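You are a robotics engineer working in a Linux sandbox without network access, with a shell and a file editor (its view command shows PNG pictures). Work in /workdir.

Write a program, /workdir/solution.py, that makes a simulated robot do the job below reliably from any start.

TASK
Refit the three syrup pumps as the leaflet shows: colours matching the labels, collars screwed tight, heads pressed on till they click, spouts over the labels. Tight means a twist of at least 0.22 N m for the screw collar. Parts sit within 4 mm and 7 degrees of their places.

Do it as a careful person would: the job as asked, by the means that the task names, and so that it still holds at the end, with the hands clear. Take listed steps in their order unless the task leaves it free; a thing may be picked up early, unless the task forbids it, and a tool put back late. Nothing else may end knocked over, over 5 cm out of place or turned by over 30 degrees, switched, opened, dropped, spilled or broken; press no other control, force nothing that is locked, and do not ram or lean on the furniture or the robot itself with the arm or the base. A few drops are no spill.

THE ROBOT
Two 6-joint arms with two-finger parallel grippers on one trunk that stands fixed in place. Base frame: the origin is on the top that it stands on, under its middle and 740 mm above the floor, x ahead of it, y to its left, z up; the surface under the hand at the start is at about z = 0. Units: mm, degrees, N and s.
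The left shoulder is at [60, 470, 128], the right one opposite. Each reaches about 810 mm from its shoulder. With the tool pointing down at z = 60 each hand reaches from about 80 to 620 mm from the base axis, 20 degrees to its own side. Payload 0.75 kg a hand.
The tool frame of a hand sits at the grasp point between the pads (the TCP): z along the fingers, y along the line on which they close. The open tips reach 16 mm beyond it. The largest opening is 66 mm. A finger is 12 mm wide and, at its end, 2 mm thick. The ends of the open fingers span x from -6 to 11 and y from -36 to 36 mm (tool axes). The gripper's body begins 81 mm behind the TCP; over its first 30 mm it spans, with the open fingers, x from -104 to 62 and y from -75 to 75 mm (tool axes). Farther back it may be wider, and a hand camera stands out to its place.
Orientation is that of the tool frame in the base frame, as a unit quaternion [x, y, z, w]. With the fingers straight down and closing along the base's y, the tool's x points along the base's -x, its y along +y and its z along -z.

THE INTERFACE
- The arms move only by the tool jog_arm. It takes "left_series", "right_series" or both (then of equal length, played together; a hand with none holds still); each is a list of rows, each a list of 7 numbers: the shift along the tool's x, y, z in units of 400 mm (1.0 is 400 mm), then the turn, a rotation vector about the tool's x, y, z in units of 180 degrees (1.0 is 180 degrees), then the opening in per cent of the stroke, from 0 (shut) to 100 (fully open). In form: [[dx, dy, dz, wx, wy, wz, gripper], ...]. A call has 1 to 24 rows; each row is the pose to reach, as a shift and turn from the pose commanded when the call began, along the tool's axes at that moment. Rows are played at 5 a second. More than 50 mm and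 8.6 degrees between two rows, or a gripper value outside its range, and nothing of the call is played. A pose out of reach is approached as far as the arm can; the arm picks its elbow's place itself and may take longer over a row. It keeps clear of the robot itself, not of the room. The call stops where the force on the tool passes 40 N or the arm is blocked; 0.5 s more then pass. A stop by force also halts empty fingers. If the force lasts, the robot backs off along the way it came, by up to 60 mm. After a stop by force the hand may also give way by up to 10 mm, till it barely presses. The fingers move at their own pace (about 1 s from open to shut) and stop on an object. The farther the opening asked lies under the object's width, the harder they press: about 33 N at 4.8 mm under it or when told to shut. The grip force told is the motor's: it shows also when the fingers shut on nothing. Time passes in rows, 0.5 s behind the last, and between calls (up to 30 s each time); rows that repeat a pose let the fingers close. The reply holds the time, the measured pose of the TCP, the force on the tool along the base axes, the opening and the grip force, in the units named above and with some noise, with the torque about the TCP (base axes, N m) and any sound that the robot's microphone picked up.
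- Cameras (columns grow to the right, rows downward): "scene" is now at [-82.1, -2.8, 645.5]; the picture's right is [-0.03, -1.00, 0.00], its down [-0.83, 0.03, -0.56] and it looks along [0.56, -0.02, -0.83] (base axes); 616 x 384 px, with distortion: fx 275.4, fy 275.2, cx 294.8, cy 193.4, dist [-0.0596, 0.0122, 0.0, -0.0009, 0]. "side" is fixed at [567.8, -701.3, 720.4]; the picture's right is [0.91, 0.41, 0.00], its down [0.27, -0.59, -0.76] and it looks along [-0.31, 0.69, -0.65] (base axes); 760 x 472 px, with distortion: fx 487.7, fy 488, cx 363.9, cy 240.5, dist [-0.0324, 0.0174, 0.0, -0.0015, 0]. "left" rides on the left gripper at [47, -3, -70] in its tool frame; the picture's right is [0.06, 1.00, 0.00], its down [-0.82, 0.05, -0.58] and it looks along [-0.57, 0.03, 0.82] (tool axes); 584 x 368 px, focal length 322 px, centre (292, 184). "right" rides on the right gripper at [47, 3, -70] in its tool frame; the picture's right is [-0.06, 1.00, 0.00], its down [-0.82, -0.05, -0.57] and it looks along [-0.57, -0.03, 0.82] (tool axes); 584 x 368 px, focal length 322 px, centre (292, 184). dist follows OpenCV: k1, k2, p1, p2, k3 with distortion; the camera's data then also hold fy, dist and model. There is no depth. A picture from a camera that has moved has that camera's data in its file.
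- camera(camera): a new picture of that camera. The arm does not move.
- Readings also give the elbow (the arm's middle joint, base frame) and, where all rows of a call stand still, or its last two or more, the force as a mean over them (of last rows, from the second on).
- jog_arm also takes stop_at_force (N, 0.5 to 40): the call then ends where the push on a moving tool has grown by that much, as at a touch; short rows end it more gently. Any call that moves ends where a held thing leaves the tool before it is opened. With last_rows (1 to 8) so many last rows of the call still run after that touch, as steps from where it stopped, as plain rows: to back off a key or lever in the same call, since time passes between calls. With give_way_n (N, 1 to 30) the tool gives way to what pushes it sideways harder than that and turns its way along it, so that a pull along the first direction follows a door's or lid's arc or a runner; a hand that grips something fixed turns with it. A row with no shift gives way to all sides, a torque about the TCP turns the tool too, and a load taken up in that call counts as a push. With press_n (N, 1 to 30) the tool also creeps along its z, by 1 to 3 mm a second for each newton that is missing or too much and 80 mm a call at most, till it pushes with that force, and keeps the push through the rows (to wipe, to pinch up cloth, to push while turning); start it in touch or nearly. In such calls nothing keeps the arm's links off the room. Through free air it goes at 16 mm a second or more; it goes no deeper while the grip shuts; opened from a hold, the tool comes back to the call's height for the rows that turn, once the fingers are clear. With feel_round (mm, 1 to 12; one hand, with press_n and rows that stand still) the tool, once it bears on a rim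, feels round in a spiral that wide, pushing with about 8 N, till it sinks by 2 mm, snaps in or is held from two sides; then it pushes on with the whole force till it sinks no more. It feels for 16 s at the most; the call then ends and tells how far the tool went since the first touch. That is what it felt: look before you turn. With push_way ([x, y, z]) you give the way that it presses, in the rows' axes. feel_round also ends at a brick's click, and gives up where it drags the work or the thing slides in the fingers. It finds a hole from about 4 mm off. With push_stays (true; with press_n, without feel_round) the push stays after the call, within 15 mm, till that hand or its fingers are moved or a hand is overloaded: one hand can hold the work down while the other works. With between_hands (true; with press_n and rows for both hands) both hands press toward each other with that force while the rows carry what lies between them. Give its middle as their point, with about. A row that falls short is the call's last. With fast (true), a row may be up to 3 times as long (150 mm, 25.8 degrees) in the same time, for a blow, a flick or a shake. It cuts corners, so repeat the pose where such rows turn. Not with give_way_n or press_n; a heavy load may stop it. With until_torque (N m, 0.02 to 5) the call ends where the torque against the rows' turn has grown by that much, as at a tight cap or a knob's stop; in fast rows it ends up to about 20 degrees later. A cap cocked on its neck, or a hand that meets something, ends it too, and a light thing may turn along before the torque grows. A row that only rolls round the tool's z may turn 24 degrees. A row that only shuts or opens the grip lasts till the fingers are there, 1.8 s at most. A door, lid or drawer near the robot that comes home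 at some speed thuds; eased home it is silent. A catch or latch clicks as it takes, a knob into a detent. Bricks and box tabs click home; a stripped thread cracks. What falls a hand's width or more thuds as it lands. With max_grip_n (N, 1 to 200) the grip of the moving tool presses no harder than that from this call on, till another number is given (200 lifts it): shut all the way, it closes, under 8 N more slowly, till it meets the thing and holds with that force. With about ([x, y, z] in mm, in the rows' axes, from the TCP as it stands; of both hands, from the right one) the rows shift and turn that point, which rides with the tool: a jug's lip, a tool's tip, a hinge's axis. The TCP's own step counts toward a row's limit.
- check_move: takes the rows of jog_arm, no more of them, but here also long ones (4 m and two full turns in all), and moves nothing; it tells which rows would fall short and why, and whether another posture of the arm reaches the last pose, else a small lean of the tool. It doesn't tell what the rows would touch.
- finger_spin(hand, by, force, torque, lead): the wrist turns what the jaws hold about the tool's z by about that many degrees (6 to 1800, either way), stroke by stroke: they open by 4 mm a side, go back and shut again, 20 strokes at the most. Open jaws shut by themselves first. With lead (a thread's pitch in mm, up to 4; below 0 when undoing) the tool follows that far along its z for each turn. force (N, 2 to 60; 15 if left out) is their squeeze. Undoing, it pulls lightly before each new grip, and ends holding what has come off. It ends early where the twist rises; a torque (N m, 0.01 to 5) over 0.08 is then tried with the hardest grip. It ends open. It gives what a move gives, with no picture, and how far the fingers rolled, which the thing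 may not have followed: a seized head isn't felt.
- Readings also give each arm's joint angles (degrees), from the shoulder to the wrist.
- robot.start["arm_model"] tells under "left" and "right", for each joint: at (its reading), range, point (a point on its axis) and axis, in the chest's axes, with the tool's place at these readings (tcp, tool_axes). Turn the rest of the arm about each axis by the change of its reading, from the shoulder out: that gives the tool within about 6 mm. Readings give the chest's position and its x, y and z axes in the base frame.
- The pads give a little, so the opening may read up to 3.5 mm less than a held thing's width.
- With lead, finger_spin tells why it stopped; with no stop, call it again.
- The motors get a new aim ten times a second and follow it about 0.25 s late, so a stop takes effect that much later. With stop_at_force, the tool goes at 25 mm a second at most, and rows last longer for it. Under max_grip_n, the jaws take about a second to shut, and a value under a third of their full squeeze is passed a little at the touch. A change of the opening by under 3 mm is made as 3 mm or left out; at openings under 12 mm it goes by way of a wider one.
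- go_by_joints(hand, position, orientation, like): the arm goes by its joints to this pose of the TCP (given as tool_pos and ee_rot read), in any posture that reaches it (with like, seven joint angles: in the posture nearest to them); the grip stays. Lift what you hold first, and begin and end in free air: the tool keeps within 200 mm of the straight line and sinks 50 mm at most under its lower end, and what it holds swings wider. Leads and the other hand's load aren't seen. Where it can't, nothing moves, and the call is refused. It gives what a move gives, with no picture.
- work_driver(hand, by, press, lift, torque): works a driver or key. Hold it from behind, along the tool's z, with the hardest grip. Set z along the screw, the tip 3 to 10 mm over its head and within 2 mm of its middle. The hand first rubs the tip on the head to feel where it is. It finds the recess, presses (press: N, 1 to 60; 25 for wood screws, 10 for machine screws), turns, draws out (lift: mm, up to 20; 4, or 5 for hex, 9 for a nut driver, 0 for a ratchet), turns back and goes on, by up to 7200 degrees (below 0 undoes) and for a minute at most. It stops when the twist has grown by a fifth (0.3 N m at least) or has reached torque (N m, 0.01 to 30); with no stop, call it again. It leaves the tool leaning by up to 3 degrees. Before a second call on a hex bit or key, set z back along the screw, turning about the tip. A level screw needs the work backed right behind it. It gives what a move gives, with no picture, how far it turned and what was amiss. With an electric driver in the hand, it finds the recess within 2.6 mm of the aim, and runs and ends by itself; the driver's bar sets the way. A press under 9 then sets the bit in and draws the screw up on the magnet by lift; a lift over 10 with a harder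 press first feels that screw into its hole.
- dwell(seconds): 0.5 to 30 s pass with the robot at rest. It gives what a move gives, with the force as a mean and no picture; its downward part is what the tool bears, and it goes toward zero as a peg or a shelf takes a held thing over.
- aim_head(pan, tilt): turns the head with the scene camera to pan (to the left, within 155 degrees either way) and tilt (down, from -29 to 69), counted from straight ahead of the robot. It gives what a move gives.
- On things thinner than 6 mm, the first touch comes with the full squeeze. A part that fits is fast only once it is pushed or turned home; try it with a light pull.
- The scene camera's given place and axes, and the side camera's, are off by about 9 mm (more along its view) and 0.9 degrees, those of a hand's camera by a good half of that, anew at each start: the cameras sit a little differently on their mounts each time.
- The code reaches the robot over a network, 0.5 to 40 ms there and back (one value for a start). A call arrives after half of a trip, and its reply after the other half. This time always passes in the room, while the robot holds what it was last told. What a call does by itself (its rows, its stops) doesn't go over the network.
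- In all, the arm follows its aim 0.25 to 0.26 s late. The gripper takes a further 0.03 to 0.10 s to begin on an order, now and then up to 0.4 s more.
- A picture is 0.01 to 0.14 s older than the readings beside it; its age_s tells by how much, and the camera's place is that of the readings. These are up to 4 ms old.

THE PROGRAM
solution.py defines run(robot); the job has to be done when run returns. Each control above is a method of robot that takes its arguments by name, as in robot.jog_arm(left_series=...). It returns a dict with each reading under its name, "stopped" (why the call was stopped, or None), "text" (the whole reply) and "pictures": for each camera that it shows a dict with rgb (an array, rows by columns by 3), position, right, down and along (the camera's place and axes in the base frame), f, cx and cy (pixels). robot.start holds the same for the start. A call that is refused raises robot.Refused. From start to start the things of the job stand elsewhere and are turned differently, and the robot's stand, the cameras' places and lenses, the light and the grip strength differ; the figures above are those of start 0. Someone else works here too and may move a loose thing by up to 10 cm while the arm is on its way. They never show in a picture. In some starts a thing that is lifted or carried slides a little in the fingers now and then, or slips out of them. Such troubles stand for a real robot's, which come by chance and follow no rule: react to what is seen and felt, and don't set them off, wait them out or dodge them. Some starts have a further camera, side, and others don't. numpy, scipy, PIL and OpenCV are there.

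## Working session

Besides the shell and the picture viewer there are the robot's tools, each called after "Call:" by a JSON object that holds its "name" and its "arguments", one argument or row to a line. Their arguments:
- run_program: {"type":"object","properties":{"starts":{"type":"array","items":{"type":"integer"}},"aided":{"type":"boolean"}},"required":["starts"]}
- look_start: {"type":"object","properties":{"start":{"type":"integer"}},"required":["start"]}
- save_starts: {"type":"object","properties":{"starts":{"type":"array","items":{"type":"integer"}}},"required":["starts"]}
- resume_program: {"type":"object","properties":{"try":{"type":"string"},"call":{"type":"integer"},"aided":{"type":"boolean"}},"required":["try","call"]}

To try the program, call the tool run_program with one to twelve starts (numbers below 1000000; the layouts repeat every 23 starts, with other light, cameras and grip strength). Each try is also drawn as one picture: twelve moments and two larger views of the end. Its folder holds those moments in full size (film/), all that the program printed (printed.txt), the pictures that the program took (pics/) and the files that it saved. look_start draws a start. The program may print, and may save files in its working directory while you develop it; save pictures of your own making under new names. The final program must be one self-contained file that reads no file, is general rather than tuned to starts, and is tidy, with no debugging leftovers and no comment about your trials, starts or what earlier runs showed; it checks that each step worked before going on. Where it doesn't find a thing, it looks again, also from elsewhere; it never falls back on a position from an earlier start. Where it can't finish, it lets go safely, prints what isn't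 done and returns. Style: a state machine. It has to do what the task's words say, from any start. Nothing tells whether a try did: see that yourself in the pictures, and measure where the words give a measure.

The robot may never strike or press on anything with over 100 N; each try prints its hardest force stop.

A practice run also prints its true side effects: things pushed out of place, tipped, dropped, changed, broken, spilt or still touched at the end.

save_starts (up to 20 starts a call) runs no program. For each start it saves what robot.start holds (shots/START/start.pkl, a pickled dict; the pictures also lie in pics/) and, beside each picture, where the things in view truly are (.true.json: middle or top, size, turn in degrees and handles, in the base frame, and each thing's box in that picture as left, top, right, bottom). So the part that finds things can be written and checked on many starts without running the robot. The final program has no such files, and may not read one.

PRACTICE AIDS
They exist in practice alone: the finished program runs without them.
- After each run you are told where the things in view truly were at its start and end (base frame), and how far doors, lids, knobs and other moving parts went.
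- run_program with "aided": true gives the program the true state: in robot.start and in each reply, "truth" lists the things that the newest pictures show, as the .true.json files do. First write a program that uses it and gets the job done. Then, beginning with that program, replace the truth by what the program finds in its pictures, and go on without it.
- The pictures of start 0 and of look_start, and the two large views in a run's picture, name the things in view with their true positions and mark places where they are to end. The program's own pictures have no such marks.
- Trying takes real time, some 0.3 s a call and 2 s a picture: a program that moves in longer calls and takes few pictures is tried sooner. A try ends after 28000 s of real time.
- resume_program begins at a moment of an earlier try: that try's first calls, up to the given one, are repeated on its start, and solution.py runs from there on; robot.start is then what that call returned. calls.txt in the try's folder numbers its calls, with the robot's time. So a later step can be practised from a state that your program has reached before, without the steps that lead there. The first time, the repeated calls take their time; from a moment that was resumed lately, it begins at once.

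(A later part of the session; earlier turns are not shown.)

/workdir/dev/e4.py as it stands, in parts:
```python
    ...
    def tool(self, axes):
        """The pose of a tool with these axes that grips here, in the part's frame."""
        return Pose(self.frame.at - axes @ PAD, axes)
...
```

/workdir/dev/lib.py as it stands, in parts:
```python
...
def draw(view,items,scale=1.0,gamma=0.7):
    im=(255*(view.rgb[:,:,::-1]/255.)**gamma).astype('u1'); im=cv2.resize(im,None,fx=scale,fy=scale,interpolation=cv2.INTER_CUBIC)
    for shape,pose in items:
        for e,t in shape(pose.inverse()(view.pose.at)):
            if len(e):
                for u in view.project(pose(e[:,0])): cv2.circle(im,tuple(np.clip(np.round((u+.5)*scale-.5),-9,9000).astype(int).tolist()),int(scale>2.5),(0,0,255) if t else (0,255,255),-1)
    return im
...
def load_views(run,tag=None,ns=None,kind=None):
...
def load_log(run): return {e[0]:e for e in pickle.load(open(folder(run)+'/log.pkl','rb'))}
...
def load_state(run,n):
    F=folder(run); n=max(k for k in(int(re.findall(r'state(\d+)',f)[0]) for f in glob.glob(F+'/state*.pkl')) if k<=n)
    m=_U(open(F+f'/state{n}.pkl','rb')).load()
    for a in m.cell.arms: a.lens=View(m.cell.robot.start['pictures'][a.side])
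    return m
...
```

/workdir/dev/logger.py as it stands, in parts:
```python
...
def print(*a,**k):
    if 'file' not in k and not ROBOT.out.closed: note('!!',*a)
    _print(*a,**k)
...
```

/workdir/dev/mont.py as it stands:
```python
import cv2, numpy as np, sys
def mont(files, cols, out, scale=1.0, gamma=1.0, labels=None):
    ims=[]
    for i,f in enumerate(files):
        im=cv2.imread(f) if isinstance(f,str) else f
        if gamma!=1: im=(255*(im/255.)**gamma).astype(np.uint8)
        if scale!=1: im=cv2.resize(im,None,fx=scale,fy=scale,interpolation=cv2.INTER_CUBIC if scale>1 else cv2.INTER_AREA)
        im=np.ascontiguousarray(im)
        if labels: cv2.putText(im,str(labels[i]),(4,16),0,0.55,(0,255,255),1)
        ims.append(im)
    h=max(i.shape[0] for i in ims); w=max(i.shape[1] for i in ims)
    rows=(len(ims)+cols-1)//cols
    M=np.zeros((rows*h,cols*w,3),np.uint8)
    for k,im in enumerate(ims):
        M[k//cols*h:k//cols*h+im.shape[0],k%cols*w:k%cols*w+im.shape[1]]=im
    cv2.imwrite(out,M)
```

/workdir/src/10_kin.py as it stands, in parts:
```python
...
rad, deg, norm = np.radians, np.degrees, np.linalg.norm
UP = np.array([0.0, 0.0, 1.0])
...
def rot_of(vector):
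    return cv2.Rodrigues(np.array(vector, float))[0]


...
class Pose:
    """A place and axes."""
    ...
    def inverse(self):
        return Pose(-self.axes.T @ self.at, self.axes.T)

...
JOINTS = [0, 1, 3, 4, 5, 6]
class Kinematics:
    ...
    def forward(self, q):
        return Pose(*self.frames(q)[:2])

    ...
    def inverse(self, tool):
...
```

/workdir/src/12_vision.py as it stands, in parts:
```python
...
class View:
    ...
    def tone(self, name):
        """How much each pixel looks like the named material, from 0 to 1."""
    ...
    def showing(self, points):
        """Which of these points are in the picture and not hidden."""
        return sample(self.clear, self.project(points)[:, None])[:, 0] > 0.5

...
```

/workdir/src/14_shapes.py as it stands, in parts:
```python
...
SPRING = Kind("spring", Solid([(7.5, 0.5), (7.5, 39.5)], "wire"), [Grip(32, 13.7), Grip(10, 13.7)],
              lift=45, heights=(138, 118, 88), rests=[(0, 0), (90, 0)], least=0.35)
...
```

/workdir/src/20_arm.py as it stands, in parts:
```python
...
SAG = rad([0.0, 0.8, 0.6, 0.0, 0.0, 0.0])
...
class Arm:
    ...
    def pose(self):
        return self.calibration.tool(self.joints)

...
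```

Call:
{"name": "run_program", "arguments": {
  "starts": [52,53,55,56,57,58,59,60,61,62,63,68],
  "aided": true
}}

```text
start 52: the program ran to its end; ended at 849 s after 491 calls; force stops 0; side effects: none; picture: runs/027_start52/film.png
truly, at the start (base frame, mm): pump barrel middle [404.0, 369.0, 66.0], turned -76.0 degrees; pump spring middle [212.0, 370.0, 33.0], turned -69.0 degrees; orange plunger middle [178.0, 292.0, 31.0], turned -69.0 degrees; pump barrel middle [419.0, 310.0, 66.0], turned -76.0 degrees; pump spring middle [234.0, 314.0, 33.0], turned -69.0 degrees; green plunger middle [200.0, 237.0, 31.0], turned -69.0 degrees; pump barrel middle [433.0, 252.0, 66.0], turned -76.0 degrees; pump spring middle [256.0, 258.0, 33.0], turned -69.0 degrees; pink plunger middle [156.0, 348.0, 31.0], turned -69.0 degrees; screw collar middle [100.0, -222.0, 18.0], turned 103.0 degrees; orange pump head middle [281.0, -408.0, 12.0], turned -144.0 degrees; screw collar middle [219.0, -211.0, 18.0], turned 75.0 degrees; green pump head middle [323.0, -191.0, 12.0], turned -76.0 degrees; screw collar middle [164.0, -342.0, 18.0], turned 62.0 degrees; pink pump head middle [433.0, -211.0, 12.0], turned -92.0 degrees; drying stand middle [419.0, 310.0, 50.0], turned -76.0 degrees
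truly, at the end (base frame, mm): pump barrel middle [236.0, 90.0, 84.0], turned -121.0 degrees; pump spring middle [234.0, -90.0, 108.0], turned -20.0 degrees; orange plunger middle [236.0, 90.0, 154.0], turned 8.0 degrees; pump barrel middle [235.0, -90.0, 84.0], turned -120.0 degrees; pump spring middle [234.0, -1.0, 108.0], turned -93.0 degrees; green plunger middle [235.0, 0.0, 154.0], turned -70.0 degrees; pump barrel middle [235.0, 0.0, 84.0], turned -103.0 degrees; pump spring middle [235.0, 90.0, 108.0], turned -92.0 degrees; pink plunger middle [234.0, -90.0, 154.0], turned 40.0 degrees; screw collar middle [235.0, 0.0, 124.0], turned 33.0 degrees; orange pump head middle [218.0, 90.0, 180.0], turned -90.0 degrees; screw collar middle [235.0, 90.0, 124.0], turned 66.0 degrees; green pump head middle [216.0, 0.0, 180.0], turned -90.0 degrees; screw collar middle [235.0, -90.0, 124.0], turned -68.0 degrees; pink pump head middle [216.0, -90.0, 180.0], turned -90.0 degrees; drying stand middle [417.0, 312.0, 50.0], turned -76.0 degrees
All three pumps are refitted.
calls 491 real 711 cpu 44

start 53: the program ran to its end; ended at 874 s after 504 calls; force stops 0; side effects: none; picture: runs/027_start53/film.png
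truly, at the start (base frame, mm): pump barrel middle [442.0, 313.0, 66.0], turned -84.0 degrees; pump spring middle [167.0, 347.0, 33.0], turned -73.0 degrees; orange plunger middle [127.0, 272.0, 31.0], turned -73.0 degrees; pump barrel middle [448.0, 253.0, 66.0], turned -84.0 degrees; pump spring middle [184.0, 289.0, 33.0], turned -73.0 degrees; green plunger middle [144.0, 214.0, 31.0], turned -73.0 degrees; pump barrel middle [454.0, 194.0, 66.0], turned -84.0 degrees; pump spring middle [201.0, 232.0, 33.0], turned -73.0 degrees; pink plunger middle [109.0, 329.0, 31.0], turned -73.0 degrees; screw collar middle [119.0, -117.0, 18.0], turned 100.0 degrees; orange pump head middle [386.0, -331.0, 12.0], turned -149.0 degrees; screw collar middle [191.0, -233.0, 18.0], turned 102.0 degrees; green pump head middle [358.0, -96.0, 12.0], turned -120.0 degrees; screw collar middle [91.0, -315.0, 18.0], turned 62.0 degrees; pink pump head middle [194.0, -338.0, 12.0], turned -72.0 degrees; syrup station middle [235.0, 0.0, 59.0], turned -90.0 degrees
truly, at the end (base frame, mm): pump barrel middle [235.0, 90.0, 84.0], turned -133.0 degrees; pump spring middle [236.0, -90.0, 108.0], turned 30.0 degrees; orange plunger middle [236.0, 90.0, 154.0], turned 40.0 degrees; pump barrel middle [236.0, -90.0, 84.0], turned -117.0 degrees; pump spring middle [235.0, 0.0, 108.0], turned -6.0 degrees; green plunger middle [234.0, 0.0, 154.0], turned -72.0 degrees; pump barrel middle [234.0, 0.0, 84.0], turned -143.0 degrees; pump spring middle [236.0, 90.0, 108.0], turned -75.0 degrees; pink plunger middle [236.0, -90.0, 154.0], turned 69.0 degrees; screw collar middle [235.0, 90.0, 124.0], turned 70.0 degrees; orange pump head middle [217.0, 90.0, 180.0], turned -90.0 degrees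; screw collar middle [235.0, 0.0, 124.0], turned 103.0 degrees; green pump head middle [216.0, 0.0, 180.0], turned -90.0 degrees; screw collar middle [235.0, -90.0, 124.0], turned -126.0 degrees; pink pump head middle [217.0, -89.0, 180.0], turned -91.0 degrees; drying stand middle [447.0, 253.0, 50.0], turned -83.0 degrees
approach: the collar isn't where it was
All three pumps are refitted.
calls 504 real 762 cpu 43

start 55: the program ran to its end; ended at 924 s after 548 calls; force stops 0; side effects: none; picture: runs/027_start55/film.png
truly, at the start (base frame, mm): pump barrel middle [395.0, 270.0, 66.0], turned -75.0 degrees; pump spring middle [196.0, 387.0, 33.0], turned -55.0 degrees; orange plunger middle [181.0, 304.0, 31.0], turned -55.0 degrees; pump barrel middle [411.0, 212.0, 66.0], turned -75.0 degrees; pump spring middle [230.0, 338.0, 33.0], turned -55.0 degrees; green plunger middle [215.0, 255.0, 31.0], turned -55.0 degrees; pump barrel middle [427.0, 154.0, 66.0], turned -75.0 degrees; pump spring middle [264.0, 289.0, 33.0], turned -55.0 degrees; pink plunger middle [146.0, 353.0, 31.0], turned -55.0 degrees; screw collar middle [96.0, -179.0, 18.0], turned 59.0 degrees; orange pump head middle [417.0, -363.0, 12.0], turned -143.0 degrees; screw collar middle [183.0, -316.0, 18.0], turned 85.0 degrees; green pump head middle [248.0, -192.0, 12.0], turned -126.0 degrees; screw collar middle [108.0, -308.0, 18.0], turned 56.0 degrees; pink pump head middle [296.0, -259.0, 12.0], turned -81.0 degrees; drying stand middle [411.0, 212.0, 50.0], turned -75.0 degrees
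truly, at the end (base frame, mm): pump barrel middle [235.0, 91.0, 84.0], turned -117.0 degrees; pump spring middle [234.0, 0.0, 108.0], turned -143.0 degrees; orange plunger middle [235.0, 91.0, 154.0], turned 37.0 degrees; pump barrel middle [235.0, -90.0, 84.0], turned -114.0 degrees; pump spring middle [234.0, -89.0, 108.0], turned -175.0 degrees; green plunger middle [234.0, 0.0, 154.0], turned -71.0 degrees; pump barrel middle [235.0, 1.0, 84.0], turned -135.0 degrees; pump spring middle [234.0, 91.0, 108.0], turned -69.0 degrees; pink plunger middle [234.0, -90.0, 154.0], turned 107.0 degrees; screw collar middle [235.0, 91.0, 124.0], turned 69.0 degrees; orange pump head middle [217.0, 91.0, 180.0], turned -90.0 degrees; screw collar middle [235.0, 1.0, 124.0], turned 26.0 degrees; green pump head middle [216.0, 0.0, 181.0], turned -89.0 degrees; screw collar middle [235.0, -89.0, 124.0], turned -72.0 degrees; pink pump head middle [216.0, -90.0, 181.0], turned -90.0 degrees; peg board middle [203.0, 324.0, 13.0], turned -54.0 degrees
prepare: the right arm didn't get there: stopped in row 14 (right hand): the arm was blocked; the commanded pose is now the measured one
carry: the left hand lost its load
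All three pumps are refitted.
calls 548 real 801 cpu 58

start 56: the program ran to its end; ended at 1089 s after 583 calls; force stops 0; side effects: none; picture: runs/027_start56/film.png
truly, at the start (base frame, mm): pump barrel middle [380.0, 344.0, 66.0], turned -72.0 degrees; pump spring middle [240.0, 357.0, 33.0], turned -113.0 degrees; orange plunger middle [161.0, 325.0, 31.0], turned -113.0 degrees; pump barrel middle [399.0, 287.0, 66.0], turned -72.0 degrees; pump spring middle [217.0, 302.0, 33.0], turned -113.0 degrees; green plunger middle [138.0, 270.0, 31.0], turned -113.0 degrees; pump barrel middle [418.0, 230.0, 66.0], turned -72.0 degrees; pump spring middle [194.0, 247.0, 33.0], turned -113.0 degrees; pink plunger middle [184.0, 380.0, 31.0], turned -113.0 degrees; screw collar middle [75.0, -205.0, 18.0], turned 85.0 degrees; orange pump head middle [418.0, -345.0, 12.0], turned -77.0 degrees; screw collar middle [167.0, -290.0, 18.0], turned 92.0 degrees; green pump head middle [292.0, -211.0, 12.0], turned -95.0 degrees; screw collar middle [78.0, -313.0, 18.0], turned 117.0 degrees; pink pump head middle [269.0, -296.0, 12.0], turned -83.0 degrees; drying stand middle [399.0, 287.0, 50.0], turned -72.0 degrees
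truly, at the end (base frame, mm): pump barrel middle [235.0, 91.0, 84.0], turned -105.0 degrees; pump spring middle [235.0, -89.0, 108.0], turned -135.0 degrees; orange plunger middle [235.0, 90.0, 154.0], turned -31.0 degrees; pump barrel middle [236.0, -90.0, 84.0], turned -117.0 degrees; pump spring middle [236.0, 0.0, 108.0], turned -142.0 degrees; green plunger middle [235.0, 0.0, 154.0], turned 0.0 degrees; pump barrel middle [235.0, 0.0, 84.0], turned -103.0 degrees; pump spring middle [236.0, 91.0, 108.0], turned -128.0 degrees; pink plunger middle [236.0, -90.0, 154.0], turned 64.0 degrees; screw collar middle [235.0, 90.0, 124.0], turned 93.0 degrees; orange pump head middle [217.0, 91.0, 181.0], turned -90.0 degrees; screw collar middle [235.0, 0.0, 124.0], turned -25.0 degrees; green pump head middle [217.0, 0.0, 180.0], turned -90.0 degrees; screw collar middle [235.0, -90.0, 124.0], turned -40.0 degrees; pink pump head middle [217.0, -90.0, 180.0], turned -90.0 degrees; drying stand middle [396.0, 293.0, 50.0], turned -70.0 degrees
carry: the left hand lost its load
approach: the spring isn't where it was
approach: the spring isn't where it was
All three pumps are refitted.
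calls 583 real 901 cpu 105

start 57: the program ran to its end; ended at 886 s after 520 calls; force stops 0; side effects: none; picture: runs/027_start57/film.png
truly, at the start (base frame, mm): pump barrel middle [409.0, 299.0, 66.0], turned -76.0 degrees; pump spring middle [213.0, 300.0, 33.0], turned -125.0 degrees; orange plunger middle [129.0, 286.0, 31.0], turned -125.0 degrees; pump barrel middle [424.0, 240.0, 66.0], turned -76.0 degrees; pump spring middle [178.0, 251.0, 33.0], turned -125.0 degrees; green plunger middle [95.0, 236.0, 31.0], turned -125.0 degrees; pump barrel middle [438.0, 182.0, 66.0], turned -76.0 degrees; pump spring middle [144.0, 202.0, 33.0], turned -125.0 degrees; pink plunger middle [164.0, 335.0, 31.0], turned -125.0 degrees; screw collar middle [228.0, -215.0, 18.0], turned 90.0 degrees; orange pump head middle [381.0, -375.0, 12.0], turned -115.0 degrees; screw collar middle [70.0, -256.0, 18.0], turned 111.0 degrees; green pump head middle [362.0, -195.0, 12.0], turned -112.0 degrees; screw collar middle [175.0, -288.0, 18.0], turned 108.0 degrees; pink pump head middle [275.0, -301.0, 12.0], turned -51.0 degrees; drying stand middle [424.0, 240.0, 50.0], turned -76.0 degrees
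truly, at the end (base frame, mm): pump barrel middle [235.0, 90.0, 84.0], turned -137.0 degrees; pump spring middle [235.0, -89.0, 108.0], turned -106.0 degrees; orange plunger middle [235.0, 90.0, 154.0], turned -6.0 degrees; pump barrel middle [235.0, -90.0, 84.0], turned -110.0 degrees; pump spring middle [235.0, -2.0, 108.0], turned -121.0 degrees; green plunger middle [235.0, -1.0, 154.0], turned -22.0 degrees; pump spring middle [234.0, 90.0, 108.0], turned -121.0 degrees; pink plunger middle [235.0, -89.0, 154.0], turned -35.0 degrees; screw collar middle [235.0, 90.0, 124.0], turned 78.0 degrees; orange pump head middle [217.0, 90.0, 180.0], turned -90.0 degrees; screw collar middle [235.0, -90.0, 124.0], turned -43.0 degrees; green pump head middle [217.0, -1.0, 181.0], turned -90.0 degrees; screw collar middle [235.0, 0.0, 124.0], turned 29.0 degrees; pink pump head middle [217.0, -89.0, 180.0], turned -91.0 degrees; drying stand middle [422.0, 243.0, 50.0], turned -76.0 degrees; peg board middle [152.0, 269.0, 13.0], turned -125.0 degrees
All three pumps are refitted.
calls 520 real 773 cpu 55

start 58: the program ran to its end; ended at 850 s after 505 calls; force stops 0; side effects: none; picture: runs/027_start58/film.png
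truly, at the start (base frame, mm): pump barrel middle [455.0, 278.0, 66.0], turned -108.0 degrees; pump spring middle [189.0, 333.0, 33.0], turned -77.0 degrees; orange plunger middle [145.0, 261.0, 31.0], turned -77.0 degrees; pump barrel middle [436.0, 221.0, 66.0], turned -108.0 degrees; pump spring middle [203.0, 275.0, 33.0], turned -77.0 degrees; green plunger middle [158.0, 202.0, 31.0], turned -77.0 degrees; pump barrel middle [418.0, 164.0, 66.0], turned -108.0 degrees; pump spring middle [217.0, 216.0, 33.0], turned -77.0 degrees; pink plunger middle [131.0, 319.0, 31.0], turned -77.0 degrees; screw collar middle [124.0, -156.0, 18.0], turned 88.0 degrees; orange pump head middle [333.0, -369.0, 12.0], turned -84.0 degrees; screw collar middle [168.0, -300.0, 18.0], turned 127.0 degrees; green pump head middle [164.0, -215.0, 12.0], turned -89.0 degrees; screw collar middle [221.0, -380.0, 18.0], turned 106.0 degrees; pink pump head middle [294.0, -265.0, 12.0], turned -64.0 degrees; syrup station middle [235.0, 0.0, 59.0], turned -90.0 degrees
truly, at the end (base frame, mm): pump barrel middle [235.0, 1.0, 84.0], turned -176.0 degrees; pump spring middle [236.0, -90.0, 108.0], turned -22.0 degrees; orange plunger middle [234.0, 90.0, 154.0], turned 17.0 degrees; pump barrel middle [235.0, -89.0, 84.0], turned -150.0 degrees; pump spring middle [234.0, 1.0, 108.0], turned -117.0 degrees; green plunger middle [235.0, 1.0, 154.0], turned -87.0 degrees; pump barrel middle [234.0, 90.0, 84.0], turned -132.0 degrees; pump spring middle [235.0, 90.0, 108.0], turned -74.0 degrees; pink plunger middle [235.0, -89.0, 154.0], turned 39.0 degrees; screw collar middle [235.0, 91.0, 124.0], turned 69.0 degrees; orange pump head middle [216.0, 91.0, 181.0], turned -90.0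 degrees; screw collar middle [235.0, -89.0, 124.0], turned 46.0 degrees; green pump head middle [216.0, 1.0, 181.0], turned -90.0 degrees; screw collar middle [235.0, 1.0, 124.0], turned 82.0 degrees; pink pump head middle [217.0, -89.0, 180.0], turned -90.0 degrees; peg board middle [172.0, 270.0, 13.0], turned -77.0 degrees
pick: the stand has come up with the barrel
All three pumps are refitted.
calls 505 real 738 cpu 45

start 59: the program ran to its end; ended at 897 s after 520 calls; force stops 0; side effects: none; picture: runs/027_start59/film.png
truly, at the start (base frame, mm): pump barrel middle [429.0, 280.0, 66.0], turned -85.0 degrees; pump spring middle [263.0, 378.0, 33.0], turned -71.0 degrees; orange plunger middle [226.0, 302.0, 31.0], turned -71.0 degrees; pump barrel middle [434.0, 220.0, 66.0], turned -85.0 degrees; pump spring middle [283.0, 322.0, 33.0], turned -71.0 degrees; green plunger middle [246.0, 245.0, 31.0], turned -71.0 degrees; pump barrel middle [440.0, 160.0, 66.0], turned -85.0 degrees; pump spring middle [303.0, 265.0, 33.0], turned -71.0 degrees; pink plunger middle [206.0, 358.0, 31.0], turned -71.0 degrees; screw collar middle [113.0, -93.0, 18.0], turned 93.0 degrees; orange pump head middle [191.0, -405.0, 12.0], turned -129.0 degrees; screw collar middle [97.0, -268.0, 18.0], turned 101.0 degrees; green pump head middle [406.0, -98.0, 12.0], turned -76.0 degrees; screw collar middle [192.0, -318.0, 18.0], turned 105.0 degrees; pink pump head middle [420.0, -169.0, 12.0], turned -98.0 degrees; syrup station middle [235.0, 0.0, 59.0], turned -90.0 degrees
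truly, at the end (base frame, mm): pump barrel middle [235.0, 90.0, 84.0], turned -174.0 degrees; pump spring middle [236.0, -90.0, 108.0], turned -119.0 degrees; orange plunger middle [235.0, 89.0, 154.0], turned -120.0 degrees; pump barrel middle [235.0, -90.0, 84.0], turned -129.0 degrees; pump spring middle [235.0, 89.0, 108.0], turned -128.0 degrees; green plunger middle [235.0, -1.0, 154.0], turned -89.0 degrees; pump barrel middle [235.0, -1.0, 84.0], turned -142.0 degrees; pump spring middle [235.0, -2.0, 108.0], turned -108.0 degrees; pink plunger middle [235.0, -90.0, 154.0], turned -82.0 degrees; screw collar middle [235.0, 90.0, 124.0], turned 165.0 degrees; orange pump head middle [217.0, 89.0, 181.0], turned -90.0 degrees; screw collar middle [235.0, -90.0, 124.0], turned -31.0 degrees; green pump head middle [217.0, -1.0, 180.0], turned -90.0 degrees; screw collar middle [235.0, 0.0, 124.0], turned 64.0 degrees; pink pump head middle [217.0, -90.0, 181.0], turned -90.0 degrees; peg board middle [251.0, 315.0, 13.0], turned -70.0 degrees
All three pumps are refitted.
calls 520 real 792 cpu 42

start 60: the program ran to its end; ended at 860 s after 400 calls; force stops 0; side effects: none; picture: runs/027_start60/film.png
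truly, at the start (base frame, mm): pump barrel middle [446.0, 292.0, 66.0], turned -86.0 degrees; pump spring middle [119.0, 259.0, 33.0], turned -83.0 degrees; orange plunger middle [67.0, 192.0, 31.0], turned -83.0 degrees; pump barrel middle [450.0, 232.0, 66.0], turned -86.0 degrees; pump spring middle [126.0, 200.0, 33.0], turned -83.0 degrees; green plunger middle [75.0, 132.0, 31.0], turned -83.0 degrees; pump barrel middle [455.0, 172.0, 66.0], turned -86.0 degrees; pump spring middle [134.0, 140.0, 33.0], turned -83.0 degrees; pink plunger middle [59.0, 251.0, 31.0], turned -83.0 degrees; screw collar middle [182.0, -200.0, 18.0], turned 117.0 degrees; orange pump head middle [400.0, -295.0, 12.0], turned -143.0 degrees; screw collar middle [78.0, -261.0, 18.0], turned 113.0 degrees; green pump head middle [326.0, -216.0, 12.0], turned -96.0 degrees; screw collar middle [197.0, -346.0, 18.0], turned 90.0 degrees; pink pump head middle [302.0, -348.0, 12.0], turned -86.0 degrees; syrup station middle [235.0, 0.0, 59.0], turned -90.0 degrees
truly, at the end (base frame, mm): pump barrel middle [235.0, 91.0, 84.0], turned -135.0 degrees; pump spring middle [236.0, 90.0, 108.0], turned 35.0 degrees; orange plunger middle [66.0, 192.0, 31.0], turned -82.0 degrees; pump barrel middle [235.0, -91.0, 84.0], turned -119.0 degrees; pump spring middle [126.0, 200.0, 33.0], turned -82.0 degrees; green plunger middle [75.0, 133.0, 31.0], turned -82.0 degrees; pump barrel middle [235.0, 1.0, 84.0], turned -141.0 degrees; pump spring middle [134.0, 141.0, 33.0], turned -82.0 degrees; pink plunger middle [58.0, 252.0, 31.0], turned -82.0 degrees; screw collar middle [182.0, -200.0, 18.0], turned 117.0 degrees; orange pump head middle [400.0, -295.0, 12.0], turned -143.0 degrees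; screw collar middle [78.0, -261.0, 18.0], turned 113.0 degrees; green pump head middle [326.0, -216.0, 12.0], turned -96.0 degrees; screw collar middle [197.0, -346.0, 18.0], turned 90.0 degrees; pink pump head middle [302.0, -348.0, 12.0], turned -86.0 degrees; drying stand middle [450.0, 233.0, 50.0], turned -85.0 degrees
approach: the spring isn't where it was
approach: the spring isn't where it was
approach: the spring isn't where it was
approach: the spring isn't where it was
approach: the spring isn't where it was
approach: the spring isn't where it was
approach: the spring isn't where it was
search: no spring is to be seen
Not done: spring (green pump), spring (pink pump), orange plunger (orange pump), green plunger (green pump), pink plunger (pink pump), collar (orange pump), collar (green pump), collar (pink pump), orange head (orange pump), green head (green pump), pink head (pink pump)
calls 400 real 617 cpu 173

start 61: the program ran to its end; ended at 890 s after 529 calls; force stops 0; side effects: none; picture: runs/027_start61/film.png
truly, at the start (base frame, mm): pump barrel middle [431.0, 264.0, 66.0], turned -109.0 degrees; pump spring middle [214.0, 342.0, 33.0], turned -76.0 degrees; orange plunger middle [171.0, 269.0, 31.0], turned -76.0 degrees; pump barrel middle [412.0, 207.0, 66.0], turned -109.0 degrees; pump spring middle [229.0, 284.0, 33.0], turned -76.0 degrees; green plunger middle [186.0, 211.0, 31.0], turned -76.0 degrees; pump barrel middle [393.0, 150.0, 66.0], turned -109.0 degrees; pump spring middle [244.0, 226.0, 33.0], turned -76.0 degrees; pink plunger middle [156.0, 327.0, 31.0], turned -76.0 degrees; screw collar middle [94.0, -103.0, 18.0], turned 69.0 degrees; orange pump head middle [217.0, -324.0, 12.0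], turned -122.0 degrees; screw collar middle [95.0, -221.0, 18.0], turned 103.0 degrees; green pump head middle [364.0, -232.0, 12.0], turned -117.0 degrees; screw collar middle [91.0, -293.0, 18.0], turned 115.0 degrees; pink pump head middle [311.0, -335.0, 12.0], turned -56.0 degrees; syrup station middle [235.0, 0.0, 59.0], turned -90.0 degrees
truly, at the end (base frame, mm): pump barrel middle [235.0, -1.0, 84.0], turned -128.0 degrees; pump spring middle [236.0, 91.0, 108.0], turned -93.0 degrees; orange plunger middle [235.0, 90.0, 154.0], turned -74.0 degrees; pump barrel middle [235.0, -91.0, 84.0], turned -151.0 degrees; pump spring middle [235.0, 0.0, 108.0], turned -116.0 degrees; green plunger middle [235.0, -1.0, 154.0], turned -83.0 degrees; pump barrel middle [235.0, 90.0, 84.0], turned -136.0 degrees; pump spring middle [234.0, -90.0, 108.0], turned -89.0 degrees; pink plunger middle [235.0, -91.0, 154.0], turned 23.0 degrees; screw collar middle [235.0, 90.0, 124.0], turned 98.0 degrees; orange pump head middle [217.0, 90.0, 181.0], turned -90.0 degrees; screw collar middle [235.0, 0.0, 124.0], turned 18.0 degrees; green pump head middle [217.0, 0.0, 181.0], turned -90.0 degrees; screw collar middle [235.0, -90.0, 124.0], turned -23.0 degrees; pink pump head middle [217.0, -91.0, 181.0], turned -91.0 degrees; peg board middle [197.0, 281.0, 13.0], turned -74.0 degrees
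pick: the stand has come up with the barrel
pick: the stand has come up with the barrel
pick: the stand has come up with the barrel
approach: the pink head isn't where it was
All three pumps are refitted.
calls 529 real 774 cpu 46

start 62: the program ran to its end; ended at 849 s after 518 calls; force stops 0; side effects: none; picture: runs/027_start62/film.png
truly, at the start (base frame, mm): pump barrel middle [450.0, 322.0, 66.0], turned -100.0 degrees; pump spring middle [305.0, 345.0, 33.0], turned -116.0 degrees; orange plunger middle [225.0, 318.0, 31.0], turned -116.0 degrees; pump barrel middle [439.0, 263.0, 66.0], turned -100.0 degrees; pump spring middle [279.0, 292.0, 33.0], turned -116.0 degrees; green plunger middle [198.0, 264.0, 31.0], turned -116.0 degrees; pump barrel middle [428.0, 204.0, 66.0], turned -100.0 degrees; pump spring middle [252.0, 238.0, 33.0], turned -116.0 degrees; pink plunger middle [251.0, 372.0, 31.0], turned -116.0 degrees; screw collar middle [107.0, -119.0, 18.0], turned 106.0 degrees; orange pump head middle [327.0, -398.0, 12.0], turned -141.0 degrees; screw collar middle [100.0, -200.0, 18.0], turned 122.0 degrees; green pump head middle [221.0, -226.0, 12.0], turned -89.0 degrees; screw collar middle [69.0, -323.0, 18.0], turned 84.0 degrees; pink pump head middle [319.0, -218.0, 12.0], turned -41.0 degrees; drying stand middle [439.0, 263.0, 50.0], turned -100.0 degrees
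truly, at the end (base frame, mm): pump barrel middle [235.0, 90.0, 84.0], turned -146.0 degrees; pump spring middle [236.0, -91.0, 108.0], turned -140.0 degrees; orange plunger middle [236.0, 90.0, 154.0], turned -145.0 degrees; pump barrel middle [235.0, -90.0, 84.0], turned -141.0 degrees; pump spring middle [235.0, 0.0, 108.0], turned 59.0 degrees; green plunger middle [235.0, -1.0, 154.0], turned 86.0 degrees; pump barrel middle [235.0, 0.0, 84.0], turned 54.0 degrees; pump spring middle [237.0, 90.0, 108.0], turned -137.0 degrees; pink plunger middle [235.0, -90.0, 154.0], turned -151.0 degrees; screw collar middle [235.0, 90.0, 124.0], turned 108.0 degrees; orange pump head middle [217.0, 90.0, 180.0], turned -90.0 degrees; screw collar middle [235.0, 0.0, 124.0], turned 137.0 degrees; green pump head middle [217.0, -1.0, 181.0], turned -90.0 degrees; screw collar middle [235.0, -90.0, 124.0], turned 138.0 degrees; pink pump head middle [217.0, -90.0, 181.0], turned -91.0 degrees; peg board middle [249.0, 304.0, 13.0], turned -116.0 degrees
All three pumps are refitted.
calls 518 real 761 cpu 52

start 63: the program ran to its end; ended at 1052 s after 590 calls; force stops 0; side effects: none; picture: runs/027_start63/film.png
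truly, at the start (base frame, mm): pump barrel middle [361.0, 392.0, 66.0], turned -88.0 degrees; pump spring middle [235.0, 345.0, 33.0], turned -92.0 degrees; orange plunger middle [173.0, 287.0, 31.0], turned -92.0 degrees; pump barrel middle [363.0, 332.0, 66.0], turned -88.0 degrees; pump spring middle [233.0, 285.0, 33.0], turned -92.0 degrees; green plunger middle [171.0, 227.0, 31.0], turned -92.0 degrees; pump barrel middle [365.0, 272.0, 66.0], turned -88.0 degrees; pump spring middle [231.0, 225.0, 33.0], turned -92.0 degrees; pink plunger middle [175.0, 347.0, 31.0], turned -92.0 degrees; screw collar middle [62.0, -106.0, 18.0], turned 80.0 degrees; orange pump head middle [392.0, -386.0, 12.0], turned -140.0 degrees; screw collar middle [186.0, -210.0, 18.0], turned 120.0 degrees; green pump head middle [349.0, -131.0, 12.0], turned -78.0 degrees; screw collar middle [185.0, -403.0, 18.0], turned 99.0 degrees; pink pump head middle [209.0, -298.0, 12.0], turned -81.0 degrees; drying stand middle [363.0, 332.0, 50.0], turned -88.0 degrees
truly, at the end (base frame, mm): pump barrel middle [234.0, 2.0, 84.0], turned -148.0 degrees; pump spring middle [235.0, 2.0, 108.0], turned -140.0 degrees; orange plunger middle [234.0, 92.0, 154.0], turned -11.0 degrees; pump barrel middle [235.0, -88.0, 84.0], turned -138.0 degrees; pump spring middle [235.0, -88.0, 108.0], turned -83.0 degrees; green plunger middle [235.0, 2.0, 154.0], turned -103.0 degrees; pump barrel middle [234.0, 92.0, 84.0], turned -115.0 degrees; pump spring middle [235.0, 91.0, 108.0], turned -90.0 degrees; pink plunger middle [235.0, -89.0, 154.0], turned -25.0 degrees; screw collar middle [234.0, 92.0, 124.0], turned 100.0 degrees; orange pump head middle [216.0, 92.0, 180.0], turned -90.0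 degrees; screw collar middle [234.0, 2.0, 124.0], turned 70.0 degrees; green pump head middle [217.0, 2.0, 180.0], turned -90.0 degrees; screw collar middle [235.0, -88.0, 124.0], turned 61.0 degrees; pink pump head middle [217.0, -89.0, 181.0], turned -90.0 degrees; drying stand middle [362.0, 336.0, 50.0], turned -88.0 degrees
carry: the left hand lost its load
carry: the right hand lost its load
approach: the orange head isn't where it was
approach: the green head needs another grasp
All three pumps are refitted.
calls 590 real 885 cpu 93

start 68: the program ran to its end; ended at 886 s after 508 calls; force stops 0; side effects: none; picture: runs/027_start68/film.png
truly, at the start (base frame, mm): pump barrel middle [24.0, -251.0, 66.0], turned 102.0 degrees; pump spring middle [211.0, -361.0, 33.0], turned 97.0 degrees; orange plunger middle [263.0, -294.0, 31.0], turned 97.0 degrees; pump barrel middle [11.0, -192.0, 66.0], turned 102.0 degrees; pump spring middle [204.0, -302.0, 33.0], turned 97.0 degrees; green plunger middle [256.0, -235.0, 31.0], turned 97.0 degrees; pump barrel middle [-1.0, -134.0, 66.0], turned 102.0 degrees; pump spring middle [196.0, -242.0, 33.0], turned 97.0 degrees; pink plunger middle [271.0, -354.0, 31.0], turned 97.0 degrees; screw collar middle [293.0, 183.0, 18.0], turned -59.0 degrees; orange pump head middle [-10.0, 279.0, 12.0], turned 63.0 degrees; screw collar middle [207.0, 276.0, 18.0], turned -82.0 degrees; green pump head middle [73.0, 206.0, 12.0], turned 121.0 degrees; screw collar middle [284.0, 411.0, 18.0], turned -105.0 degrees; pink pump head middle [120.0, 272.0, 12.0], turned 86.0 degrees; peg board middle [234.0, -298.0, 13.0], turned 97.0 degrees
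truly, at the end (base frame, mm): pump barrel middle [164.0, -1.0, 84.0], turned -57.0 degrees; pump spring middle [163.0, 89.0, 108.0], turned 104.0 degrees; orange plunger middle [165.0, -90.0, 154.0], turned 139.0 degrees; pump barrel middle [164.0, 89.0, 84.0], turned 2.0 degrees; pump spring middle [164.0, 0.0, 108.0], turned 127.0 degrees; green plunger middle [165.0, 0.0, 154.0], turned 128.0 degrees; pump barrel middle [165.0, -90.0, 84.0], turned 97.0 degrees; pump spring middle [166.0, -90.0, 108.0], turned 102.0 degrees; pink plunger middle [164.0, 89.0, 154.0], turned 141.0 degrees; screw collar middle [165.0, -90.0, 124.0], turned -146.0 degrees; orange pump head middle [183.0, -90.0, 181.0], turned 90.0 degrees; screw collar middle [165.0, 0.0, 124.0], turned -143.0 degrees; green pump head middle [183.0, 0.0, 180.0], turned 90.0 degrees; screw collar middle [165.0, 90.0, 124.0], turned -162.0 degrees; pink pump head middle [183.0, 89.0, 180.0], turned 89.0 degrees; peg board middle [230.0, -299.0, 13.0], turned 97.0 degrees
All three pumps are refitted.
calls 508 real 746 cpu 45
```

```bash
cd /workdir; W=190 dev/nt 027_start60 60 260 '>> stopped\|second\|station\|see \(coll\|pink\|green\|orange\)\|spout\|held\|guide\|mouth\|sits\|gripped' | head -90; echo; W=170 dev/nt 027_start55 0 110 | head -20
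```

```text
60 calibrated right 14 1.00 0.86 [ 1.2 -0.3  0.1 -3.5  0.5 -1.6]
63 anchored [230.9  -1.3   0. ] 0.16 0.92
63 == search
64 see stand 0.79 0.87 [444.1 232.7  -0.4] -85.59
64 see board 0.82 0.97 [ 91.  194.6   0.3] -82.30
66 see stand 0.92 0.78 [445.6 232.5   0.5] -85.64
66 slots [('barrel', 0.46), ('barrel', 0.9), ('barrel', 0.95)]
66 plan barrel orange [442.1 290.3  12. ] 1.84 left [  0.    0.  100.5] [ 0.  0. -1.] None
68 holder stand 46 0.70 [-0.5 -0.9 -0.4]
68 sighted 0.57 0.55 [-1.2  1.4  1.   0.   0.  -5.5]
71 == pick
75 holder stand 44 0.67 [-1.   2.6  0. ]
83 in 81 [ 0.6 -2.  81.7] [ 1.1 -2.8  1. ] None
84 in -2 [0.2 2.9 6.2] [ 0.4  0.  -1.5] STOP
87 plan barrel green [451.2 171.6  12. ] 6.71 left [  0.    0.  100.5] [ 0.1  0.2 -1. ] None
89 holder stand 29 0.67 [ 0.9 -0.  -0.1]
89 sighted 0.56 0.55 [-1.3  2.1  0.2  0.   0.   0. ]
92 == pick
96 holder stand 21 0.72 [ 0.3 -1.4  0. ]
104 in 81 [-1.1  1.7 81.7] [ 1.  -3.   0.8] None
105 in -2 [-1.2  2.4  4.9] [ 0.2  2.  -1.7] STOP
108 plan barrel pink [446.6 231.5  12. ] 5.32 left [  0.    0.  100.5] [ 0.3  0.3 -0.9] None
110 holder stand 33 0.77 [ 0.1  0.3 -0.1]
110 sighted 0.68 0.76 [-1.5  1.3  1.1  0.   0.  -0. ]
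113 == pick
117 holder stand 25 0.76 [-0.2 -0.6 -0.2]
124 in 81 [ 0.3  0.2 81.3] [ 1.5 -4.   1.5] None
125 in -2 [-0.3 -0.6  1. ] [-0.6  0.2  0.7] STOP
128 == search
131 see stand 0.86 0.96 [443.6 233.4  -0.3] -85.18
131 see board 0.82 0.97 [ 91.  194.6   0.3] -82.32
133 see board 1.00 0.92 [ 91.9 194.   -0.8] -82.56
133 slots [('pink plunger', 0.69), ('spring', 0.72), ('orange plunger', 0.82), ('spring', 0.51), ('green plunger', 0.82), ('spring', 0.46)]
133 plan spring orange [122.6 197.9  13. ] 0.01 left [ 0.  0. 32.] [ 0.  0. -1.] None
135 holder board 34 0.81 [0.1 0.5 0.5]
135 sighted 0.13 0.27 [-1.3  2.3  0.   0.   0.   0. ]
135 !! approach: the spring isn't where it was
135 == recover
137 plan spring orange [129.4 137.4  13. ] 0.97 left [ 0.  0. 32.] [ 0.1  0.1 -1. ] None
139 holder board 25 0.76 [-0.4 -0.4 -0. ]
139 sighted 0.11 0.27 [ 1.4  1.   0.   0.   0.  -0. ]
139 !! approach: the spring isn't where it was
139 == recover
141 plan spring orange [112.9 258.4  13. ] 4.60 left [ 0.  0. 32.] [-0.1 -0.2 -1. ] None
144 holder board 34 0.83 [-0.2 -0.  -0. ]
144 sighted 0.39 0.52 [ 1.7 -0.9 -0.   0.   0.   0. ]
147 == pick
155 in 13 [ 0.1  0.3 12.6] [-0.7  0.1  1. ] None
156 in -2 [ 0.4 -0.4 -1.6] [ 0.5 -0.7  0.9] None
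159 coils 0.59
159 == search
161 see stand 0.85 0.97 [443.6 233.4  -0.3] -85.19
161 see board 0.88 0.97 [ 90.6 195.2   0.4] -82.05
163 see board 0.96 0.96 [ 91.9 194.8  -1. ] -82.30
163 slots [('pink plunger', 0.64), ('orange plunger', 0.94), ('spring', 0.52), ('green plunger', 0.9), ('spring', 0.42)]
163 plan spring green [121.6 199.8  13. ] 0.01 left [ 0.  0. 32.] [ 0.  0. -1.] None
165 holder board 27 0.64 [ 0.  -0.2  0.4]
165 sighted 0.24 0.36 [ 0.9 -2.3 -0.   0.   0.   0. ]
165 !! approach: the spring isn't where it was
165 == recover
167 plan spring green [129.6 138.3  13. ] 0.85 left [ 0.  0. 32.] [ 0.1  0.1 -1. ] None
169 holder board 26 0.81 [-0.8  0.4 -0. ]
169 sighted 0.07 0.11 [  2.4 -12.2  -0.    0.    0.   -0. ]
169 !! approach: the spring isn't where it was
169 == recover
171 == search
173 see stand 0.86 0.96 [443.6 233.4  -0.3] -85.19
173 see board 0.88 0.97 [ 90.6 195.3   0.5] -82.09
175 see board 0.96 0.96 [ 91.6 194.7  -0.8] -82.21
175 slots [('pink plunger', 0.66), ('orange plunger', 0.91), ('spring', 0.62), ('green plunger', 0.9)]
175 plan spring green [121.3 199.7  13. ] 0.00 left [ 0.  0. 32.] [ 0.  0. -1.] None
177 holder board 33 0.77 [-0.1 -0.3  0.2]
177 sighted 0.09 0.22 [ 0.6 -2.4  0.   0.   0.   0. ]
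177 !! approach: the spring isn't where it was
177 == recover
179 == search
181 see stand 0.85 0.95 [443.6 233.4  -0.3] -85.20
181 see board 0.88 0.97 [ 90.6 195.2   0.5] -82.08
183 see board 0.97 0.96 [ 91.7 194.8  -0.8] -82.25
183 slots [('pink plunger', 0.64), ('orange plunger', 0.96), ('green plunger', 0.93)]
183 hints spring [(np.float64(0.27), array([114., 262.,   0.])), (np.float64(0.27), array([125., 197.,   0.])), (np.float64(0.2), array([151., 115.,   0.]))]
187 see board 0.91 0.97 [ 91.1 196.2  -0.4] -82.05
187 slots [('pink plunger', 0.79), ('orange plunger', 0.87), ('green plunger', 0.97), ('spring', 0.61)]
187 plan spring green [129.1 141.   13. ] 0.80 left [ 0.  0. 32.] [ 0.1  0.1 -1. ] None
191 holder board 26 0.81 [ 0.  -1.2  0. ]
191 sighted 0.11 0.25 [ 6.1 -3.3  0.   0.   0.   0. ]
191 !! approach: the spring isn't where it was
191 == recover
193 == search
195 see stand 0.86 0.96 [443.6 233.4  -0.3] -85.20

0 == prepare
32 calibrated left 14 1.00 0.64 [ 0.4  0.3 -0.2 -1.7  0.8 -2.6]
48 >> stopped in row 14 (right hand): the arm was blocked; the commanded pose is now the measured one
48 !! prepare: the right arm didn't get there: stopped in row 14 (right hand): the arm was blocked; the commanded pose is now the measured one
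48 == recover
50 == prepare
80 calibrated left 28 1.00 0.65 [ 0.4  0.4 -0.2 -1.7  0.7 -2.7]
110 calibrated right 21 1.00 0.88 [ 0.  -0.1 -0.4  1.  -0.9  3. ]
```

```bash
cd /workdir/dev; cat > v5.py <<'EOF'
from lib import *
ims=[]
for v in load_views('027_start60',ns=[135,139,144,165]):
    ims.append(draw(v,[],1.0,0.8)); 
    ims.append(cv2.cvtColor((255*v.tone('wire')).astype('u1'),cv2.COLOR_GRAY2BGR))
mont(ims[:4]+ims[4:6],2,'m1.png')
L=load_log('027_start55')
for n in (46,47,48,49,50):
    r=L[n][3]; print(n,L[n][1],r.get('right_tool_pos'),r.get('right_joint angles'),r.get('right_elbow'),r.get('right_wrist_force'),r.get('right_torque'), len(L[n][2].get('right_series',[])))
print(L[48][3]['text'][:900])
EOF
python3 v5.py
```

```text
46 jog_arm [198.4, 34.4, 258.2] [73.3, 44.8, 0.0, 13.4, 4.0, 117.6, 80.1] [133.1, -227.0, 298.9] [0.0, -0.8, -0.1] [-0.03, 0.03, 0.02] 4
47 camera None None None None None 0
48 jog_arm [246.0, 4.2, 245.2] [65.2, 49.4, 0.0, 7.5, 10.7, 125.3, 21.3] [172.0, -227.9, 278.0] [2.1, 3.8, 2.8] [0.25, -0.08, 0.0] 14
49 jog_arm [246.0, 4.3, 245.0] [65.2, 49.4, 0.0, 7.5, 10.7, 125.3, 21.3] [172.0, -227.9, 278.0] [1.6, 4.0, 3.4] [0.24, -0.09, -0.01] 3
50 jog_arm [246.0, 4.3, 244.9] [65.2, 49.4, 0.0, 7.5, 10.7, 125.3, 21.3] [172.0, -227.9, 278.0] [1.8, 3.4, 2.9] [0.24, -0.05, 0.05] 3
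time: 66.4
left_tool_pos: [284.3, 466.6, 357.7]
left_ee_rot: [0.002, 1.0, 0.003, 0.03]
left_wrist_force: [0.1, 0.5, -0.2]
left_torque: [0.02, 0.07, 0.01]
left_finger_gap: 65.9
left_grip_force: 0.2
left_joint angles: [1.2, -22.2, 0.0, 86.8, -0.5, 112.1, 0.8]
left_elbow: [2.1, 470.9, 428.0]
right_tool_pos: [246.0, 4.2, 245.2]
right_ee_rot: [-0.42, 0.904, 0.043, -0.066]
right_wrist_force: [2.1, 3.8, 2.8]
right_torque: [0.25, -0.08, 0.0]
right_finger_gap: 65.9
right_grip_force: 0.1
right_joint angles: [65.2, 49.4, 0.0, 7.5, 10.7, 125.3, 21.3]
right_elbow: [172.0, -227.9, 278.0]
right joints allow a turn about the tool's z of: [150.0, -190.0]
chest position: [-0.1, 0.0, 128.0]
chest axes: [[1.0, 0.0, 0.0], [0.0, 1.0, 0.0], [0.0, 0.0, 1.0]]
head pan, tilt: [2.8, 61.4]
stops so far: 1
stopped in row 14 (right hand): the arm was blocked; the commanded pose is now the measured one
```

View /workdir/dev/m1.png

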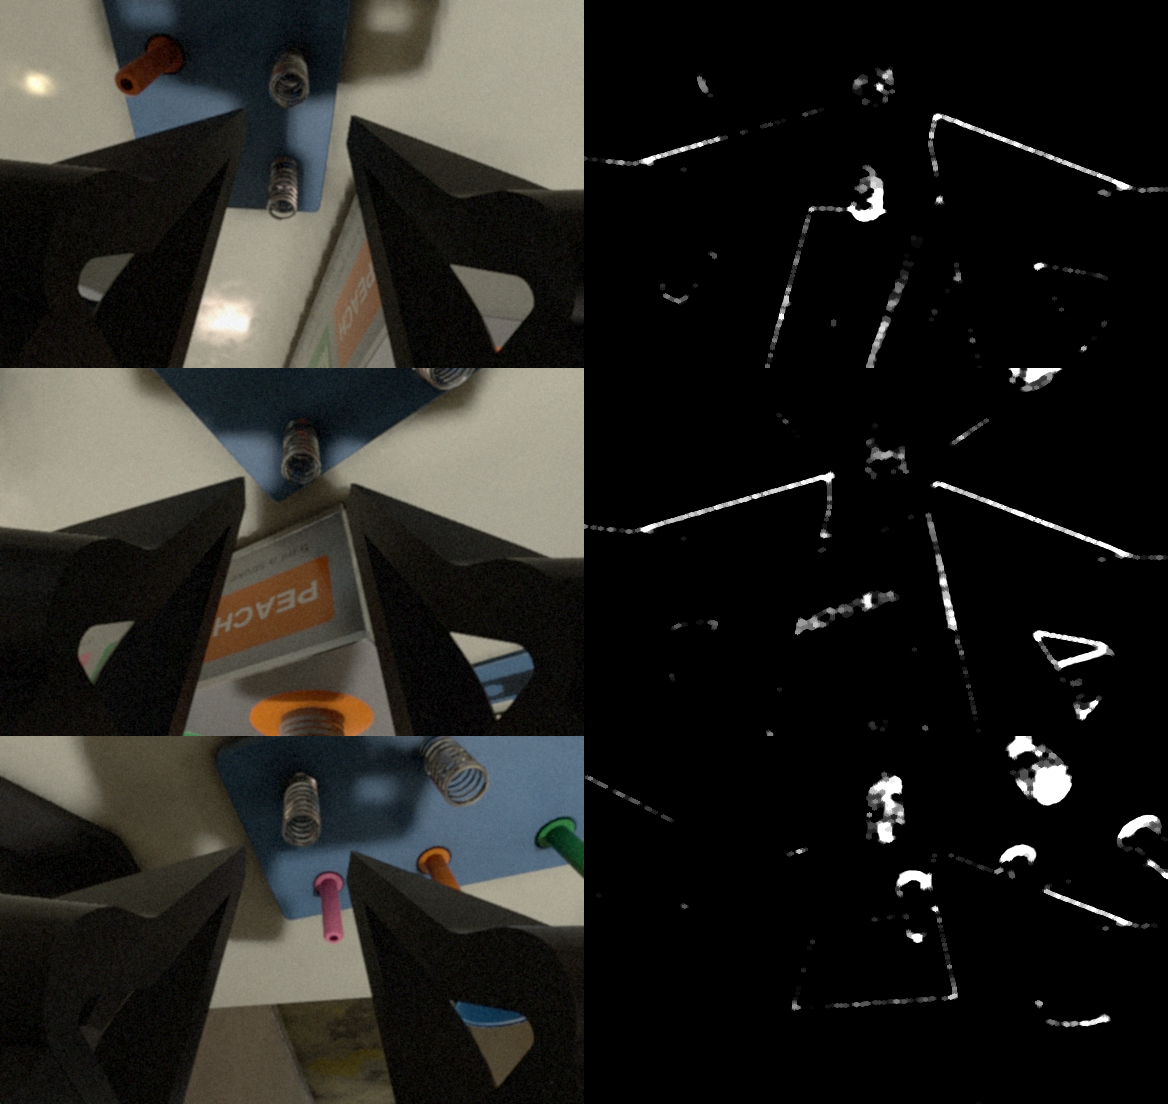

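```bash
cd /workdir/dev; cat > v6.py <<'EOF'
from lib import *
import pickle
data=[]
for F in sorted(glob.glob('/workdir/runs/02[2-57]_*')):
    run=os.path.basename(F)
    try: V=load_views(run,tag='approach',kind='spring')+load_views(run,tag='approach',kind='plunger')
    except Exception as e: print(run,e); continue
    L=load_log(run)
    S=[v for v in V if v.kind is SPRING and abs(v.thing.at[2]-13)<0.5 and v.thing.axes[2,2]>0.9999]
    for v in S:
        back=(v.tool.inverse()*v.thing)(32*UP)[2]
        if back>45: data.append(('yes',run,v.n,v.rgb,v.pose,v.focal,v.centre,v.tool,v.gap,v.thing))
    places=[d[-1] for d in data if d[1]==run and d[0]=='yes'][:3]
    P=[v for v in V if v.kind is not SPRING][:4:2]
    for v in P:
        for p in places:
            if v.showing(p(SPRING.shape.skin)).mean()>0.9 and norm(p.at-v.pose.at)<220: data.append(('no',run,v.n,v.rgb,v.pose,v.focal,v.centre,v.tool,v.gap,p))
pickle.dump([(a,b,c,d,(e.at,e.axes),f,g,(h.at,h.axes),i,(j.at,j.axes)) for a,b,c,d,e,f,g,h,i,j in data],open('springs.pkl','wb'))
print(sum(d[0]=='yes' for d in data),sum(d[0]=='no' for d in data))
EOF
time python3 v6.py
```

```text
166 82
real	0m15.966s
user	0m15.563s
sys	0m0.461s
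```

```bash
cd /workdir/dev; cat > v7.py <<'EOF'
from lib import *
run='027_start55'
L=load_log(run); m=load_state(run,48); arm=m.cell.arms[1]
kin=arm.kin
q46=rad(np.array(L[46][3]['right_joint angles'])[JOINTS]); 
rows=np.array(L[48][2]['right_series']); 
start=kin.forward(q46-SAG)
for r in rows:
    p=start*Pose(r[:3]*400,rot_of(r[3:6]*np.pi)); q=kin.inverse(p); print(p.at,None if q is None else deg(q))
print(deg(kin.limits).T)
# how stretched are the postures used in all runs
import collections
lo=[]
for F in sorted(glob.glob('/workdir/runs/02[3-57]_*')):
    L=load_log(os.path.basename(F))
    for n,e in L.items():
        for s in('left','right'):
            if s+'_series' in e[2]:
                j=e[3][s+'_joint angles']
                if j[3]<16 or j[5]>123: lo.append((os.path.basename(F),n,j[3],j[5],e[3].get('stopped') and 'STOP'))
print(len(lo)); print([x for x in lo if x[2]<13 or x[4]])
EOF
python3 v7.py
```

```text
[204.94  30.83 281.74] [ 72.09  38.37  21.1    4.97 111.84  73.67]
[208.95  30.37 284.28] [ 71.29  34.03  28.95   5.81 106.15  67.65]
[212.26  27.72 285.39] [ 70.49  29.68  36.81   6.65 100.46  61.63]
[214.88  22.95 285.03] [69.68 25.34 44.66  7.49 94.76 55.61]
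[216.83  16.12 283.17] [68.87 21.   52.52  8.33 89.07 49.59]
[218.13   7.31 279.79] [68.06 16.66 60.38  9.17 83.38 43.56]
[218.82  -3.4  274.86] [67.25 12.33 68.24 10.02 77.68 37.52]
[218.92 -15.94 268.37] [66.44  8.   76.1  10.87 71.99 31.48]
[218.47 -30.21 260.33] [65.62  3.66 83.96 11.72 66.3  25.43]
[217.49 -46.13 250.74] [64.8  -0.66 91.82 12.59 60.61 19.37]
[216.01 -63.62 239.62] [63.98 -4.99 99.68 13.46 54.93 13.3 ]
[214.05 -82.59 226.98] [ 63.15  -9.32 107.54  14.35  49.24   7.21]
[ 211.62 -102.95  212.88] [ 62.32 -13.64 115.4   15.26  43.56   1.08]
[ 211.62 -102.95  212.88] [ 62.32 -13.64 115.4   15.26  43.56   1.08]
[[-175.   -104.     11.23 -175.     12.   -172.  ]
 [ 175.     70.    178.    175.    126.    172.  ]]
23
[('023_start19', 10, 11.9, 117.4, None), ('027_start55', 48, 7.5, 125.3, 'STOP'), ('027_start55', 49, 7.5, 125.3, None), ('027_start55', 50, 7.5, 125.3, None)]
```

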